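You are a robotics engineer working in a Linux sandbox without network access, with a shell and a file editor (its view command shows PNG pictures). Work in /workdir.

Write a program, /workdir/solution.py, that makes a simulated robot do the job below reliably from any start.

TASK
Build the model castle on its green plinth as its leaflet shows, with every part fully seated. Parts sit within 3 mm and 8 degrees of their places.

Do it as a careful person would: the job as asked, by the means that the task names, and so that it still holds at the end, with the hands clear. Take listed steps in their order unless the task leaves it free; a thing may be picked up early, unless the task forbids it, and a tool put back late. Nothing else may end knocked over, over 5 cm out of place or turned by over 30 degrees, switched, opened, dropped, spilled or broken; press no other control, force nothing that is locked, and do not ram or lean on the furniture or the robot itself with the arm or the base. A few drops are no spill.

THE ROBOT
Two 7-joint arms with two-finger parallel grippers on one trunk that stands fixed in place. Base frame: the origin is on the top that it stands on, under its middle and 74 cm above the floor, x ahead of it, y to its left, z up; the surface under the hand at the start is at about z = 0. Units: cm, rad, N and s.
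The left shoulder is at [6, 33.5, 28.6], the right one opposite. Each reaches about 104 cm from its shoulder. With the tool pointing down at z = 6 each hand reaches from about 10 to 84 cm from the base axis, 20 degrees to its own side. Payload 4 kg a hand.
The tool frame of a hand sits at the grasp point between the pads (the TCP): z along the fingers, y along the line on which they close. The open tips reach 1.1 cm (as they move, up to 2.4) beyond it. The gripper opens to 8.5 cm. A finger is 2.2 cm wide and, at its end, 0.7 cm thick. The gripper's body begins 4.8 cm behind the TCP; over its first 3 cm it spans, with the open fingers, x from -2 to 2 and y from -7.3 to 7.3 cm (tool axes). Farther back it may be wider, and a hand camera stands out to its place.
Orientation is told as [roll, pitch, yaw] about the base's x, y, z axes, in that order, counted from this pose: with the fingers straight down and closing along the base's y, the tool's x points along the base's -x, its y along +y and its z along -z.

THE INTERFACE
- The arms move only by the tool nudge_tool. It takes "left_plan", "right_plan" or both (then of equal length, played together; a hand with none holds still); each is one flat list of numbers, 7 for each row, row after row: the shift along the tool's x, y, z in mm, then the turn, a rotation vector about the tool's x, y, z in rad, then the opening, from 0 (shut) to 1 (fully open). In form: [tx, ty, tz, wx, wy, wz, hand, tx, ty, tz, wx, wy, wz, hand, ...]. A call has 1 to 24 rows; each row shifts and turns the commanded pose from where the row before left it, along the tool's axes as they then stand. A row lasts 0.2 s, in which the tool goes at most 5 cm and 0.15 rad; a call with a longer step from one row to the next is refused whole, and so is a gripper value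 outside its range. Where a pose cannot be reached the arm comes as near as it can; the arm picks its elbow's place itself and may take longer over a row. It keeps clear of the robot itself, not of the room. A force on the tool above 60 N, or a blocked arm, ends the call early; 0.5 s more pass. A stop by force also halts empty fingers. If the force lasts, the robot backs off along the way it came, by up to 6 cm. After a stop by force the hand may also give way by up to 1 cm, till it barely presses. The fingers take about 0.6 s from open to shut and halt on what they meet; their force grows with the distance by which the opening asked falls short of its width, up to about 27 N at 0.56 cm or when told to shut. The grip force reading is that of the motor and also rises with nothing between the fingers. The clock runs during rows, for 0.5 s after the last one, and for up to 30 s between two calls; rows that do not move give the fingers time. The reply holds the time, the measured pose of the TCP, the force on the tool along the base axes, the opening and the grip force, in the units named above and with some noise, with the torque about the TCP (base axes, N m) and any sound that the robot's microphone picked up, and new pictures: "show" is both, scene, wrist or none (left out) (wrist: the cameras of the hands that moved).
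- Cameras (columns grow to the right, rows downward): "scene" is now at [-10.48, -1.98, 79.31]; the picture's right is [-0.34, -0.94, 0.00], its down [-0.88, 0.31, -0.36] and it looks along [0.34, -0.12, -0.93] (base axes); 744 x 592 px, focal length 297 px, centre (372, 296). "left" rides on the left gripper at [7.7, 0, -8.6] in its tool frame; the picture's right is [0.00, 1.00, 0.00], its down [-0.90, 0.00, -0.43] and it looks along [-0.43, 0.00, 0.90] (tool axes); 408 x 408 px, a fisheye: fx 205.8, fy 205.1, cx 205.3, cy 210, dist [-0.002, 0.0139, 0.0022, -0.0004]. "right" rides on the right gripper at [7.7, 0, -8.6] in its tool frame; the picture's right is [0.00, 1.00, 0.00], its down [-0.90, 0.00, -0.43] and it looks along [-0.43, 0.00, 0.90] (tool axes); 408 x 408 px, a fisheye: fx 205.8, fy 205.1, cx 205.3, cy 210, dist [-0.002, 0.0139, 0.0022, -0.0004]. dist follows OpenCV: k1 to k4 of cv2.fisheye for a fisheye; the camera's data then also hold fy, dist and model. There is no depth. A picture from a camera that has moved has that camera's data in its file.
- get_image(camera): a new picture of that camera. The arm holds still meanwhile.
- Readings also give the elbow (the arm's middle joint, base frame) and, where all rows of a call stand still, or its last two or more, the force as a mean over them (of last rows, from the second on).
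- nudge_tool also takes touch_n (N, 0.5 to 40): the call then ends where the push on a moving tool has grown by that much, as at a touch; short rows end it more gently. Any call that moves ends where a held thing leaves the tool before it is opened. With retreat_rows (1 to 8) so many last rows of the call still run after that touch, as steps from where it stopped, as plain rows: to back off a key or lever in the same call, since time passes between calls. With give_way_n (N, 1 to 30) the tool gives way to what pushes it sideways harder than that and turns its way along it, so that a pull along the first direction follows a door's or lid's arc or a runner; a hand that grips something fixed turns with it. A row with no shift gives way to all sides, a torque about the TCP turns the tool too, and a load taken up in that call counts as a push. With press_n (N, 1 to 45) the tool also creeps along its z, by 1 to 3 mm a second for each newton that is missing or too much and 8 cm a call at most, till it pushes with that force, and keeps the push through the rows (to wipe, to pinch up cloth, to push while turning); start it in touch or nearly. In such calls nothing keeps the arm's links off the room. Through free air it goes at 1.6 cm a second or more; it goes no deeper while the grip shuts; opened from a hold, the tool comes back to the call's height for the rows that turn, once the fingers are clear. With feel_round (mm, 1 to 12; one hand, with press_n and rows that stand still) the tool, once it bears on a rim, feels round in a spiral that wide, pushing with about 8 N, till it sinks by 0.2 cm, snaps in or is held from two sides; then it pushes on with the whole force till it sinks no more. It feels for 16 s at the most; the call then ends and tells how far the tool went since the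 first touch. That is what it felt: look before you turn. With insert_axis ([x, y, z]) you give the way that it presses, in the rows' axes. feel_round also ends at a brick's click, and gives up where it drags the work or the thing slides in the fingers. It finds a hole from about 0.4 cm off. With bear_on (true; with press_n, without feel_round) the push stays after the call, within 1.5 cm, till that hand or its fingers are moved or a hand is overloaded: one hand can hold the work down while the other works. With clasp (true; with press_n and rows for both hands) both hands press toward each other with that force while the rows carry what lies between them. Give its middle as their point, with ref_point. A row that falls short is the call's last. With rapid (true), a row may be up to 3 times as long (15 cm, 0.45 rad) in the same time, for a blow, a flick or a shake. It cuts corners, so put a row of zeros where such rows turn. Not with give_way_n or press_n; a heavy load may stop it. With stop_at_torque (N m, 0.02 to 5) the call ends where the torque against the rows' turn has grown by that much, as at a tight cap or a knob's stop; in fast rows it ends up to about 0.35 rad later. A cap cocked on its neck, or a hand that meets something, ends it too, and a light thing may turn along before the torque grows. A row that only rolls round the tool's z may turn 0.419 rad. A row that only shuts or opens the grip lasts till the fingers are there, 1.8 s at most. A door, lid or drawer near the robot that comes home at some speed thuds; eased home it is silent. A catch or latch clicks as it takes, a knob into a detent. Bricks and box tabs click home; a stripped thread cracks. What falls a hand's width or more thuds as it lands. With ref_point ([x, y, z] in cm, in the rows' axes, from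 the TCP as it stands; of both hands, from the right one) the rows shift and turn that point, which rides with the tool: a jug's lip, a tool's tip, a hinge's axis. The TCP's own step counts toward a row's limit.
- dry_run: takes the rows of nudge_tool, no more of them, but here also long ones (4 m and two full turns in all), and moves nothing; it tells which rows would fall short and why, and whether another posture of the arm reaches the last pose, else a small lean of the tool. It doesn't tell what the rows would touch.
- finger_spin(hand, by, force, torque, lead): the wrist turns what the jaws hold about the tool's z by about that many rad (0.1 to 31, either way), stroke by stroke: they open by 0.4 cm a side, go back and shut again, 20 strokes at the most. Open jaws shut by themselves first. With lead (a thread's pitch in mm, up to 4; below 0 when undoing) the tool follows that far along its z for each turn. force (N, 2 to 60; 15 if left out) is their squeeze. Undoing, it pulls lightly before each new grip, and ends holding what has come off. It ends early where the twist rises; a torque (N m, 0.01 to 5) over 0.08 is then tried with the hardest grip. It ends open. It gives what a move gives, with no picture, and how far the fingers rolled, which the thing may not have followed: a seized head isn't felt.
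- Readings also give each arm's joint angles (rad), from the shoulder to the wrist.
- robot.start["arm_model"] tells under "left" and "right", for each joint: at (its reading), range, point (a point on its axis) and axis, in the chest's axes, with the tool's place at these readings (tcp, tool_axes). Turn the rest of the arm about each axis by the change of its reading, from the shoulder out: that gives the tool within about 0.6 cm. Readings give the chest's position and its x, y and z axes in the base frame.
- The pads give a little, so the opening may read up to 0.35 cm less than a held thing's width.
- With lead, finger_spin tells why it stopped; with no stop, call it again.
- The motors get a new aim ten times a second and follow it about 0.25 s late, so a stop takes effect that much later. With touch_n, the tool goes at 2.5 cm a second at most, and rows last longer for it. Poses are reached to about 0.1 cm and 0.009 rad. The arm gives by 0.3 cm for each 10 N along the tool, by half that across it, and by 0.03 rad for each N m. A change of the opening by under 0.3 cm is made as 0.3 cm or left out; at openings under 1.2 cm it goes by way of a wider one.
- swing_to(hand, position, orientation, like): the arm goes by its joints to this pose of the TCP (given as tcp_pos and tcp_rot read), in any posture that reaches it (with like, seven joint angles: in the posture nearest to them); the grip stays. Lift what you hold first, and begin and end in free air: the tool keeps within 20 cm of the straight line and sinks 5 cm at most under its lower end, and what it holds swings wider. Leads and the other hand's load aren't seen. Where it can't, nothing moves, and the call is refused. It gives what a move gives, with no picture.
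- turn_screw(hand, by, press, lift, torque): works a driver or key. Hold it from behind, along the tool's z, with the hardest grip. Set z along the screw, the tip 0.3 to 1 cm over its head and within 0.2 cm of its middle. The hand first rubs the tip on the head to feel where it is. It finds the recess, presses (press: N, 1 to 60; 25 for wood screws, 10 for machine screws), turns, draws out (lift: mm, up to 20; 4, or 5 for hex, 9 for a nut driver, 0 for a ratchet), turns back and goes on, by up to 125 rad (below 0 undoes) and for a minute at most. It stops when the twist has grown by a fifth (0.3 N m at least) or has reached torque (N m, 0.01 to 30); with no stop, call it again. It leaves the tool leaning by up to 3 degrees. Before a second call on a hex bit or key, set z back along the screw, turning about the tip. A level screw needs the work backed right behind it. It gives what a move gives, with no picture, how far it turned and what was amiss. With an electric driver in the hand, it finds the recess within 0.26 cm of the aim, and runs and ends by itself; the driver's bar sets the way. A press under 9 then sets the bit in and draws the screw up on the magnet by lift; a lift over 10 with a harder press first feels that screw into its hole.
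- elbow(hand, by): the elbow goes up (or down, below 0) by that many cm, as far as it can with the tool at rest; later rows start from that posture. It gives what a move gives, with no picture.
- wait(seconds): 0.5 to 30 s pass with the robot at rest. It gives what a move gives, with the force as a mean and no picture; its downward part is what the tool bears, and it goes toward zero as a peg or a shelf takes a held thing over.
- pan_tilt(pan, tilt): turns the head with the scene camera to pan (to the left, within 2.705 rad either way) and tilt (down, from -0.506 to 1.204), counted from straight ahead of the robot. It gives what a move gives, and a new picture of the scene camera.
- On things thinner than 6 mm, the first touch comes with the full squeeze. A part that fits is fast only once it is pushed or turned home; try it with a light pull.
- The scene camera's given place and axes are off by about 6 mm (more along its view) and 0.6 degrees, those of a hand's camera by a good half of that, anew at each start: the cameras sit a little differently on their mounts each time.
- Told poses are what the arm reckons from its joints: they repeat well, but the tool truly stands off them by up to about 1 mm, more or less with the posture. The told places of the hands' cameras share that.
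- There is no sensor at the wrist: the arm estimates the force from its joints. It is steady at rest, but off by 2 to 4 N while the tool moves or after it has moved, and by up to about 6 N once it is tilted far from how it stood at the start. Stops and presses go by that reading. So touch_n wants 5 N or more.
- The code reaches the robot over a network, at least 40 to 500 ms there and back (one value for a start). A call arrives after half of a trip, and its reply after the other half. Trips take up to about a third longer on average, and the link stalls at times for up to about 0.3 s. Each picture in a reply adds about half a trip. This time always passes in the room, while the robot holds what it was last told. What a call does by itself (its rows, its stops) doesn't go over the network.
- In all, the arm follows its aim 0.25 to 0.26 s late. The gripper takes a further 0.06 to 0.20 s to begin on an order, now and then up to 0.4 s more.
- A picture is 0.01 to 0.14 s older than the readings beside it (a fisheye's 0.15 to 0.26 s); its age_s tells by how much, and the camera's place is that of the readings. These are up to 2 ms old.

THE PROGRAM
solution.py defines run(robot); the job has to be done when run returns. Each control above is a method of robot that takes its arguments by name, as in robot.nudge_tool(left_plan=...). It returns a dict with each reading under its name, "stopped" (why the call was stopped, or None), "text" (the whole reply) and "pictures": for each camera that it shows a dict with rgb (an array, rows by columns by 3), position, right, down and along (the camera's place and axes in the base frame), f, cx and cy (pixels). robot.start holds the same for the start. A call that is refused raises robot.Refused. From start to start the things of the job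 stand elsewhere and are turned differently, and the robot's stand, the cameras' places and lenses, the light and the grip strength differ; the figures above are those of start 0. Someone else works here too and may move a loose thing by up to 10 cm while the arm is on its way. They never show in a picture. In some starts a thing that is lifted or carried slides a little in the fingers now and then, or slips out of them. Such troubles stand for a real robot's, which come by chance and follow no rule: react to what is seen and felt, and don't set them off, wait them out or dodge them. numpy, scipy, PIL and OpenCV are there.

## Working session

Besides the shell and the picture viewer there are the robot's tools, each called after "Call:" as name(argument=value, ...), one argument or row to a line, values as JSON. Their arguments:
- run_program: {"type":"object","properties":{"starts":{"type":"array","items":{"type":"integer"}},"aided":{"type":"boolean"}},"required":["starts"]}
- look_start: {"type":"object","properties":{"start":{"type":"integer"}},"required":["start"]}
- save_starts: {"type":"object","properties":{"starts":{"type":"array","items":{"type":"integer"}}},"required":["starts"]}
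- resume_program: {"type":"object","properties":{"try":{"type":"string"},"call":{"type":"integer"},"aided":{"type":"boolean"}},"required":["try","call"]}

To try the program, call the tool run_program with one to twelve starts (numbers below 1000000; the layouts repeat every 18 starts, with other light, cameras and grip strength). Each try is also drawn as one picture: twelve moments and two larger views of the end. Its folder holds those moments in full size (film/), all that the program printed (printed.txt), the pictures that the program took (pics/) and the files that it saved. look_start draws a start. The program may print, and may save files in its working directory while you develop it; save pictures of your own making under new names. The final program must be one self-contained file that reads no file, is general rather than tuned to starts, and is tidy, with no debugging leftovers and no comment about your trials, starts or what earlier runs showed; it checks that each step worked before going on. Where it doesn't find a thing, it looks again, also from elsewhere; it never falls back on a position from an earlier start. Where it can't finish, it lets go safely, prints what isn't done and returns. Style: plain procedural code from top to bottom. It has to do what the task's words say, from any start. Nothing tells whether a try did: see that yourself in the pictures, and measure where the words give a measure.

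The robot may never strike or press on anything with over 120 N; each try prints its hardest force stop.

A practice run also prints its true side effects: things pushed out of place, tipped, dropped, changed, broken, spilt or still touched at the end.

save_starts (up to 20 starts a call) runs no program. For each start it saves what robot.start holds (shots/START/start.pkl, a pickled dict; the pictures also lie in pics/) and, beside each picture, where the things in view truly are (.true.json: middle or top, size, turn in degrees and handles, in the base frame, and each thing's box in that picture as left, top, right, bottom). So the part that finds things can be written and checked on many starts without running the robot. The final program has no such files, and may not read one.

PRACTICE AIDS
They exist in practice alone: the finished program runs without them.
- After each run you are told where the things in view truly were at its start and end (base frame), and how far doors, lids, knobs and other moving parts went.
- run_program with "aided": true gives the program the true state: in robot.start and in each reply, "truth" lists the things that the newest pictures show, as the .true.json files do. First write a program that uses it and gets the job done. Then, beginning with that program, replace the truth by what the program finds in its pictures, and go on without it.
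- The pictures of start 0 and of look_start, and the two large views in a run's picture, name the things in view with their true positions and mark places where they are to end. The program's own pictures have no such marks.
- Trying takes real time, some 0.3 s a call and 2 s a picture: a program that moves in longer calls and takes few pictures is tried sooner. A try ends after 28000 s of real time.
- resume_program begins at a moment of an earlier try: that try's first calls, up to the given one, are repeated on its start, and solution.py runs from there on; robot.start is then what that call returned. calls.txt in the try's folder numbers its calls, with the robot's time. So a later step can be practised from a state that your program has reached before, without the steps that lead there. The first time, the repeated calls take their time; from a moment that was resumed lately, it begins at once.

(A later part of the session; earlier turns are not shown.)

Call:
run_program(
  starts=[37,40,47,48],
  aided=true,
)

```text
start 37: the program ran to its end; ended at 4177 s after 2034 calls; force stops 0; side effects: none; picture: runs/023_start37/film.png
truly, at the start (base frame, cm): long castle wall middle [41.5, -25.0, 3.2], turned -90.0 degrees; short castle wall middle [19.9, -11.3, 3.2], turned -64.0 degrees; short castle wall middle [30.7, -30.3, 3.2], turned -52.0 degrees; castle gate middle [41.0, 18.0, 4.2], turned -90.0 degrees; portcullis middle [32.5, -23.5, 4.6], turned -90.0 degrees; gatehouse top middle [42.6, 33.4, 2.5], turned 17.0 degrees; grey tower foot middle [16.7, -2.6, 2.8], turned 152.0 degrees; white turret middle [15.5, 6.0, 2.6], turned -100.0 degrees; blue turret roof middle [35.4, 22.3, 3.0], turned 73.0 degrees; grey tower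 foot middle [45.2, 3.6, 3.1], turned 47.0 degrees; white turret middle [56.7, 26.5, 2.2], turned 121.0 degrees; blue turret roof middle [26.2, 35.6, 2.8], turned 149.0 degrees; castle keep middle [21.5, -30.1, 5.0], turned 12.0 degrees; keep battlement middle [32.1, -40.7, 2.3], turned 98.0 degrees; red flag middle [41.5, -38.5, 3.5], turned -90.0 degrees; castle plinth middle [30.5, -3.5, 2.0], turned -90.0 degrees
truly, at the end (base frame, cm): long castle wall middle [35.6, -3.5, 3.9], turned -90.0 degrees; short castle wall middle [32.0, 4.5, 3.9], turned 0.0 degrees; short castle wall middle [32.0, -11.5, 3.9], turned 179.0 degrees; castle gate middle [26.9, -3.5, 4.9], turned -90.0 degrees; portcullis middle [26.8, -3.4, 5.3], turned 90.0 degrees; gatehouse top middle [26.9, -3.4, 8.4], turned 90.0 degrees; grey tower foot middle [26.8, 4.4, 4.4], turned -56.0 degrees; white turret middle [6.9, -1.6, 2.4], turned -47.0 degrees; blue turret roof middle [31.4, 14.0, 3.0], turned -157.0 degrees; grey tower foot middle [26.9, -11.5, 4.4], turned -110.0 degrees; white turret middle [26.8, 4.4, 8.0], turned -163.0 degrees; blue turret roof middle [26.9, 4.5, 11.5], turned -87.0 degrees; castle keep middle [31.6, -3.5, 5.7], turned 90.0 degrees; keep battlement middle [31.6, -3.5, 10.4], turned -180.0 degrees; red flag middle [31.6, -4.6, 12.9], turned -89.0 degrees
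short wall: the short wall has slipped out of the left hand
short wall: the short wall has slipped out of the left hand
long wall: the long wall has slipped out of the right hand
the short wall is not in its seat
keep: the keep has slipped out of the left hand
gate: the gate has slipped out of the left hand
portcullis: the portcullis has slipped out of the right hand
gatehouse top: the gatehouse top has slipped out of the left hand
gatehouse top: the gatehouse top is not where it was seen
tower foot: the tower foot has slipped out of the left hand
the long wall is not in its seat
long wall: the long wall has slipped out of the right hand
tower foot: the tower foot has slipped out of the right hand
the short wall is not in its seat
tower foot: the tower foot has slipped out of the left hand
turret: the turret has slipped out of the left hand
turret: the turret has slipped out of the right hand
turret: the left hand did not get hold of the turret
turret: no turret can be reached
roof: the roof has slipped out of the left hand
battlement: the battlement has slipped out of the right hand
flag: the flag has slipped out of the right hand
flag: the right hand did not get hold of the flag
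the flag is not in its seat
The castle is built.
built 13 calls 2034 real 4660

start 40: the program ran to its end; ended at 1153 s after 506 calls; force stops 0; side effects: castle rear is still touched; picture: runs/023_start40/film.png
truly, at the start (base frame, cm): long castle wall middle [42.3, -8.3, 3.2], turned -153.0 degrees; short castle wall middle [15.9, 11.8, 2.8], turned 3.0 degrees; short castle wall middle [38.4, -18.0, 3.2], turned -149.0 degrees; castle gate middle [41.0, 33.0, 4.2], turned -90.0 degrees; portcullis middle [32.5, -8.5, 4.6], turned -90.0 degrees; gatehouse top middle [32.2, 37.0, 2.5], turned -42.0 degrees; grey tower foot middle [18.7, 27.3, 3.1], turned -51.0 degrees; white turret middle [21.3, 37.5, 3.1], turned -144.0 degrees; blue turret roof middle [24.4, 49.4, 3.0], turned 82.0 degrees; grey tower foot middle [43.2, 17.8, 3.1], turned 129.0 degrees; white turret middle [48.5, 40.7, 3.1], turned -55.0 degrees; blue turret roof middle [33.0, 49.3, 3.0], turned 67.0 degrees; castle keep middle [24.2, -25.5, 5.0], turned 165.0 degrees; keep battlement middle [47.6, -20.2, 2.3], turned -21.0 degrees; red flag middle [41.5, -23.6, 3.5], turned -90.0 degrees; castle plinth middle [30.5, 11.5, 2.0], turned -90.0 degrees
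truly, at the end (base frame, cm): long castle wall middle [33.9, 15.7, 22.5], turned 149.0 degrees; short castle wall middle [32.0, 3.6, 3.9], turned -180.0 degrees; short castle wall middle [32.0, 19.6, 3.9], turned 180.0 degrees; castle gate middle [40.5, 29.2, 4.2], turned -52.0 degrees; portcullis middle [32.5, -8.5, 4.6], turned -90.0 degrees; gatehouse top middle [32.2, 37.0, 2.5], turned -42.0 degrees; grey tower foot middle [18.7, 27.3, 3.1], turned -51.0 degrees; white turret middle [21.3, 37.5, 3.1], turned -144.0 degrees; blue turret roof middle [24.4, 49.4, 3.0], turned 82.0 degrees; grey tower foot middle [43.5, 18.1, 3.1], turned 129.0 degrees; white turret middle [48.5, 40.7, 3.1], turned -55.0 degrees; blue turret roof middle [33.0, 49.3, 3.0], turned 67.0 degrees; castle keep middle [31.7, 11.6, 5.7], turned -90.0 degrees; keep battlement middle [47.6, -20.2, 2.3], turned -21.0 degrees; red flag middle [41.5, -23.6, 3.5], turned -90.0 degrees; castle plinth middle [30.4, 11.6, 2.0], turned -90.0 degrees
short wall: the short wall has slipped out of the right hand
short wall: the short wall has slipped out of the left hand
long wall: the long wall has slipped out of the right hand
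the short wall is not in its seat
keep: the keep has slipped out of the left hand
gate: the gate has slipped out of the left hand
the long wall is not in its seat
long wall: the long wall does not go in
long wall: the long wall has slid in the left hand
long wall: there is no room for the long wall
long wall: there is no room for the long wall
long wall: there is no room for the long wall
long wall: there is no room for the long wall
Not done: long wall, battlement
built 3 calls 506 real 1394

start 47: the program ran to its end; ended at 3723 s after 1592 calls; force stops 0; side effects: none; picture: runs/023_start47/film.png
truly, at the start (base frame, cm): long castle wall middle [30.5, -14.0, 3.2], turned 179.0 degrees; short castle wall middle [33.6, -24.1, 3.2], turned -22.0 degrees; short castle wall middle [36.3, -38.4, 2.8], turned -67.0 degrees; castle gate middle [41.0, 23.0, 4.2], turned -90.0 degrees; portcullis middle [32.5, -18.5, 4.6], turned -90.0 degrees; gatehouse top middle [45.1, 31.2, 2.5], turned 1.0 degrees; grey tower foot middle [35.0, 26.9, 3.1], turned 11.0 degrees; white turret middle [16.6, 23.5, 2.8], turned -39.0 degrees; blue turret roof middle [16.6, 13.7, 2.7], turned -22.0 degrees; grey tower foot middle [47.0, 20.5, 3.1], turned -33.0 degrees; white turret middle [44.2, 37.7, 3.1], turned -120.0 degrees; blue turret roof middle [33.2, 38.0, 3.0], turned -77.0 degrees; castle keep middle [27.4, -36.3, 5.0], turned 114.0 degrees; keep battlement middle [18.2, -6.2, 2.3], turned -135.0 degrees; red flag middle [41.5, -33.5, 3.5], turned -90.0 degrees; castle plinth middle [30.5, 1.5, 2.0], turned -90.0 degrees
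truly, at the end (base frame, cm): long castle wall middle [35.5, 1.5, 3.9], turned 90.0 degrees; short castle wall middle [32.0, -6.5, 3.9], turned -180.0 degrees; short castle wall middle [32.1, 9.5, 3.9], turned 180.0 degrees; castle gate middle [26.8, 1.6, 4.9], turned -90.0 degrees; portcullis middle [26.9, 1.6, 5.3], turned 90.0 degrees; gatehouse top middle [26.9, 1.6, 8.4], turned -90.0 degrees; grey tower foot middle [26.9, 9.5, 4.4], turned -145.0 degrees; white turret middle [26.9, -6.5, 8.0], turned -64.0 degrees; blue turret roof middle [26.9, -6.5, 11.5], turned -165.0 degrees; grey tower foot middle [26.9, -6.4, 4.4], turned -167.0 degrees; white turret middle [26.9, 9.5, 8.0], turned -123.0 degrees; blue turret roof middle [26.9, 9.5, 11.5], turned -170.0 degrees; castle keep middle [31.7, 1.5, 5.7], turned -180.0 degrees; keep battlement middle [31.6, 1.5, 10.4], turned 90.0 degrees; red flag middle [31.7, -11.0, 1.1], turned 105.0 degrees
short wall: the short wall has slipped out of the right hand
short wall: the short wall has slipped out of the right hand
long wall: the long wall has slipped out of the right hand
the short wall is not in its seat
keep: the keep has slipped out of the right hand
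gate: the gate has slipped out of the left hand
gate: the gate has slipped out of the right hand
gate: the gate has slid in the right hand
portcullis: the portcullis has slipped out of the right hand
portcullis: the portcullis has slipped out of the left hand
gatehouse top: the gatehouse top has slipped out of the left hand
the short wall is not in its seat
tower foot: the tower foot has slipped out of the left hand
tower foot: the tower foot has slipped out of the left hand
turret: the turret has slipped out of the left hand
turret: the turret has slipped out of the right hand
roof: the roof has slipped out of the right hand
roof: the roof has slipped out of the right hand
battlement: the battlement has slipped out of the left hand
flag: the flag has slipped out of the right hand
flag: no flag can be reached
Not done: flag
built 14 calls 1592 real 4019

start 48: the program ran to its end; ended at 4044 s after 1631 calls; force stops 0; side effects: none; picture: runs/023_start48/film.png
truly, at the start (base frame, cm): long castle wall middle [37.6, -17.8, 3.2], turned -107.0 degrees; short castle wall middle [15.3, -6.1, 3.2], turned 75.0 degrees; short castle wall middle [17.7, -24.1, 3.2], turned -10.0 degrees; castle gate middle [36.0, 18.0, 4.2], turned -90.0 degrees; portcullis middle [27.5, -23.5, 4.6], turned -90.0 degrees; gatehouse top middle [46.8, 24.4, 1.3], turned -104.0 degrees; grey tower foot middle [35.8, 31.7, 3.1], turned -64.0 degrees; white turret middle [13.8, 21.9, 3.1], turned -124.0 degrees; blue turret roof middle [11.7, 9.9, 2.7], turned 118.0 degrees; grey tower foot middle [43.1, 13.9, 3.1], turned -174.0 degrees; white turret middle [26.5, 22.5, 3.1], turned -90.0 degrees; blue turret roof middle [19.3, 35.6, 2.8], turned -80.0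 degrees; castle keep middle [21.6, -31.6, 5.0], turned -99.0 degrees; keep battlement middle [30.7, -35.7, 2.3], turned -69.0 degrees; red flag middle [36.5, -38.6, 3.5], turned -90.0 degrees; castle leaflet middle [58.2, -6.1, 13.3], turned -88.0 degrees
truly, at the end (base frame, cm): long castle wall middle [30.5, 0.3, 4.3], turned 90.0 degrees; short castle wall middle [27.0, 4.5, 3.9], turned -180.0 degrees; short castle wall middle [27.0, -11.5, 3.9], turned 0.0 degrees; castle gate middle [21.9, -3.5, 4.9], turned 90.0 degrees; portcullis middle [21.8, -3.4, 5.3], turned 90.0 degrees; gatehouse top middle [21.9, -3.4, 8.4], turned -90.0 degrees; grey tower foot middle [21.9, 4.5, 4.4], turned -60.0 degrees; white turret middle [13.8, 21.9, 3.1], turned -124.0 degrees; blue turret roof middle [21.9, 4.5, 11.5], turned 143.0 degrees; grey tower foot middle [25.4, -35.3, 3.1], turned 135.0 degrees; white turret middle [21.9, 4.5, 8.0], turned 141.0 degrees; blue turret roof middle [19.3, 35.6, 2.8], turned -79.0 degrees; castle keep middle [26.7, -3.5, 5.7], turned -90.0 degrees; keep battlement middle [26.7, -3.4, 10.4], turned 0.0 degrees; red flag middle [28.8, -25.6, 1.1], turned 122.0 degrees
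short wall: the short wall has slipped out of the left hand
short wall: the short wall has slipped out of the left hand
long wall: the long wall has slipped out of the right hand
keep: the keep has slipped out of the left hand
the short wall is not in its seat
gate: the gate has slipped out of the left hand
portcullis: the portcullis has slipped out of the left hand
gatehouse top: the gatehouse top has slipped out of the left hand
tower foot: the tower foot has slipped out of the left hand
tower foot: the tower foot has slipped out of the left hand
tower foot: the left hand did not get hold of the tower foot
tower foot: the right hand did not get hold of the tower foot
tower foot: the tower foot is not where it was seen
turret: the turret has slipped out of the right hand
roof: the roof has slipped out of the right hand
battlement: the battlement has slipped out of the right hand
the short wall is not in its seat
flag: the flag has slipped out of the right hand
flag: the left hand did not get hold of the flag
flag: no flag can be reached
Not done: flag
built 11 calls 1631 real 4216
```

```bash
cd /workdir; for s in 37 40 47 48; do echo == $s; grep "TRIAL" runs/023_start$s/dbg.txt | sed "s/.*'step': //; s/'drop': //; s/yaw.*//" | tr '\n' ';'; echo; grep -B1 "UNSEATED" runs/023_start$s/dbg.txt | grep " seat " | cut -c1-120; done
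```

```text
== 37
0, 0.29} 75 T[0.10 0.08 0.02] ;1, 0.79} 87 T[-0.04 0.06 0.04] ;2, 0.73} 109 T[-0.06 0.03 0.03] ;3, 0.38} 65 T[0.04 0.05 0.04] ;4, 0.55} 64 T[0.00 0.09 0.01] ;5, 0.51} 86 T[-0.01 -0.08 -0.04] ;6, 0.66} 129 T[-0.17 -0.00 -0.06] ;7, 0.75} 165 T[-0.03 0.06 -0.03] ;8, 0.27} 319 T[-0.13 0.04 -0.02] ;9, 0.22} 102 T[-0.04 0.01 -0.02] ;10, 0.79} 477 NOT BUILT;11, 0.5} 102 T[-0.06 0.10 -0.02] ;13, 0.2} 67 T[-0.09 0.11 -0.07] ;14, 0.51} 167 T[-0.04 0.07 -0.08] ;
 199  540 | seat 1 4 0.22 0.40 0.39 0.89 0.26 0 T[0.01 -0.45 -0.09] yaw-0 tilt 0/12 <ov16>
 652 1478 | seat 2 4 0.25 0.42 0.38 0.85 0.46 0 T[-0.36 0.13 -0.13] yaw+0 tilt 0/10 <ov75>
 956 2095 | seat 0 4 0.19 0.40 0.90 1.30 0.39 0 T[-0.04 0.71 -0.14] yaw+0 tilt 0/17 <ov107>
1979 4536 | seat 14 4 0.40 0.48 0.24 0.22 1.23 0.13 T[-0.18 0.15 -0.08] yaw-6 tilt 0/1 <ov171>
== 40
0, 0.71} 66 T[0.15 0.11 0.00] ;1, 0.36} 100 T[0.06 0.04 0.01] ;2, 0.86} 126 T[0.07 -1.95 -0.27] ;3, 0.83} 83 T[-0.03 0.04 0.02] ;4, 0.22} 103 NOT BUILT;7, 0.86} 4 NOT BUILT;8, 0.47} 4 NOT BUILT;13, 0.51} 4 NOT BUILT;
 204  540 | seat 1 4 0.29 0.31 0.13 0.17 0.57 0 T[-0.02 0.05 -0.03] yaw+0 tilt 0/0 <ov14>
 412 1062 | seat 2 4 0.38 0.48 0.40 0.69 0.48 0 T[0.06 -1.99 -0.29] yaw-0 tilt 0/2 <ov40>
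== 47
0, 0.36} 79 T[0.09 0.07 -0.01] ;1, 0.36} 93 T[0.07 0.10 -0.02] ;2, 0.35} 108 T[0.00 -0.10 -0.02] ;3, 0.52} 90 T[-0.06 0.07 -0.02] ;4, 0.4} 143 T[0.09 0.02 -0.03] ;5, 0.22} 135 T[-0.07 -0.13 -0.07] ;6, 0.79} 124 T[-0.12 -0.08 -0.06] ;7, 0.59} 74 T[0.03 0.08 -0.04] ;8, 0.65} 108 T[-0.05 0.03 -0.01] ;9, 0.33} 122 T[-0.05 0.00 -0.04] ;10, 0.89} 86 T[-0.02 -0.02 -0.01] ;11, 0.8} 87 T[0.05 -0.02 -0.03] ;12, 0.28} 174 T[-0.06 0.08 -0.01] ;13, 0.43} 70 T[0.01 0.05 -0.07] ;14, 0.71} 80 NOT BUILT;
 208  617 | seat 1 4 0.19 0.41 0.52 1.12 0.25 0 T[-0.05 -0.48 -0.14] yaw+0 tilt 0/15 <ov17>
 684 1790 | seat 0 4 0.22 0.42 0.54 0.94 0.44 0 T[0.03 -0.41 -0.13] yaw+0 tilt 0/13 <ov77>
== 48
0, 0.7} 68 T[0.06 0.02 0.00] ;1, 0.86} 86 T[0.02 0.09 -0.01] ;2, 0.5} 64 T[0.01 -3.66 -0.42] ;3, 0.78} 121 T[-0.01 0.10 -0.01] ;4, 0.67} 118 T[0.02 0.07 -0.02] ;5, 0.41} 102 T[0.00 0.00 -0.08] ;6, 0.61} 81 T[-0.02 -0.08 -0.07] ;7, 0.82} 107 T[-0.11 -0.01 -0.02] ;8, 0.79} 188 NOT BUILT;9, 0.55} 76 T[0.07 0.04 -0.01] ;11, 0.22} 96 T[-0.09 0.05 -0.01] ;13, 0.76} 124 T[-0.07 -0.03 -0.06] ;14, 0.49} 382 NOT BUILT;
 256  729 | seat 1 4 0.24 0.40 0.50 0.91 0.48 0 T[0.00 0.48 -0.14] yaw-0 tilt 0/12 <ov22>
1154 2998 | seat 1 4 0.22 0.47 0.46 0.96 0.30 0 T[-0.12 -0.31 -0.12] yaw-0 tilt 0/13 <ov123>
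```

```bash
cd /workdir && cat scen.json | head -c 600 && echo && wc -l src/*.py && ls runs | tail -20
```

```text
{"37": {"steps": [0, 1, 2, 3, 4, 5, 6, 7, 8, 9, 10, 11, 12, 13, 14], "trials": [{"step": 0, "drop": 0.29}, {"step": 1, "drop": 0.79}, {"step": 2, "drop": 0.73}, {"step": 3, "drop": 0.38}, {"step": 4, "drop": 0.55}, {"step": 5, "drop": 0.51}, {"step": 6, "drop": 0.66}, {"step": 7, "drop": 0.75}, {"step": 8, "drop": 0.27}, {"step": 9, "drop": 0.22}, {"step": 10, "drop": 0.79}, {"step": 11, "drop": 0.5}, {"step": 12, "drop": 0.73}, {"step": 13, "drop": 0.2}, {"step": 14, "drop": 0.51}]}, "40": {"steps": [0, 1, 2, 3, 4, 5, 6, 7, 8, 9, 10, 11, 12, 13, 14], "trials": [{"step": 0, "drop": 0.71}, {"st
    90 src/00_head.py
   184 src/10_shapes.py
   205 src/20_edges.py
   333 src/30_finding.py
   390 src/40_arm.py
   110 src/50_looking.py
   226 src/60_planning.py
   488 src/70_handling.py
   152 src/90_main.py
  2178 total
020_start38
020_start39
020_start40
020_start41
020_start43
020_start44
021_start38
021_start39
021_start41
021_start43
021_start45
021_start46
022_start36
022_start40
022_start47
022_start48
023_start37
023_start40
023_start47
023_start48
```

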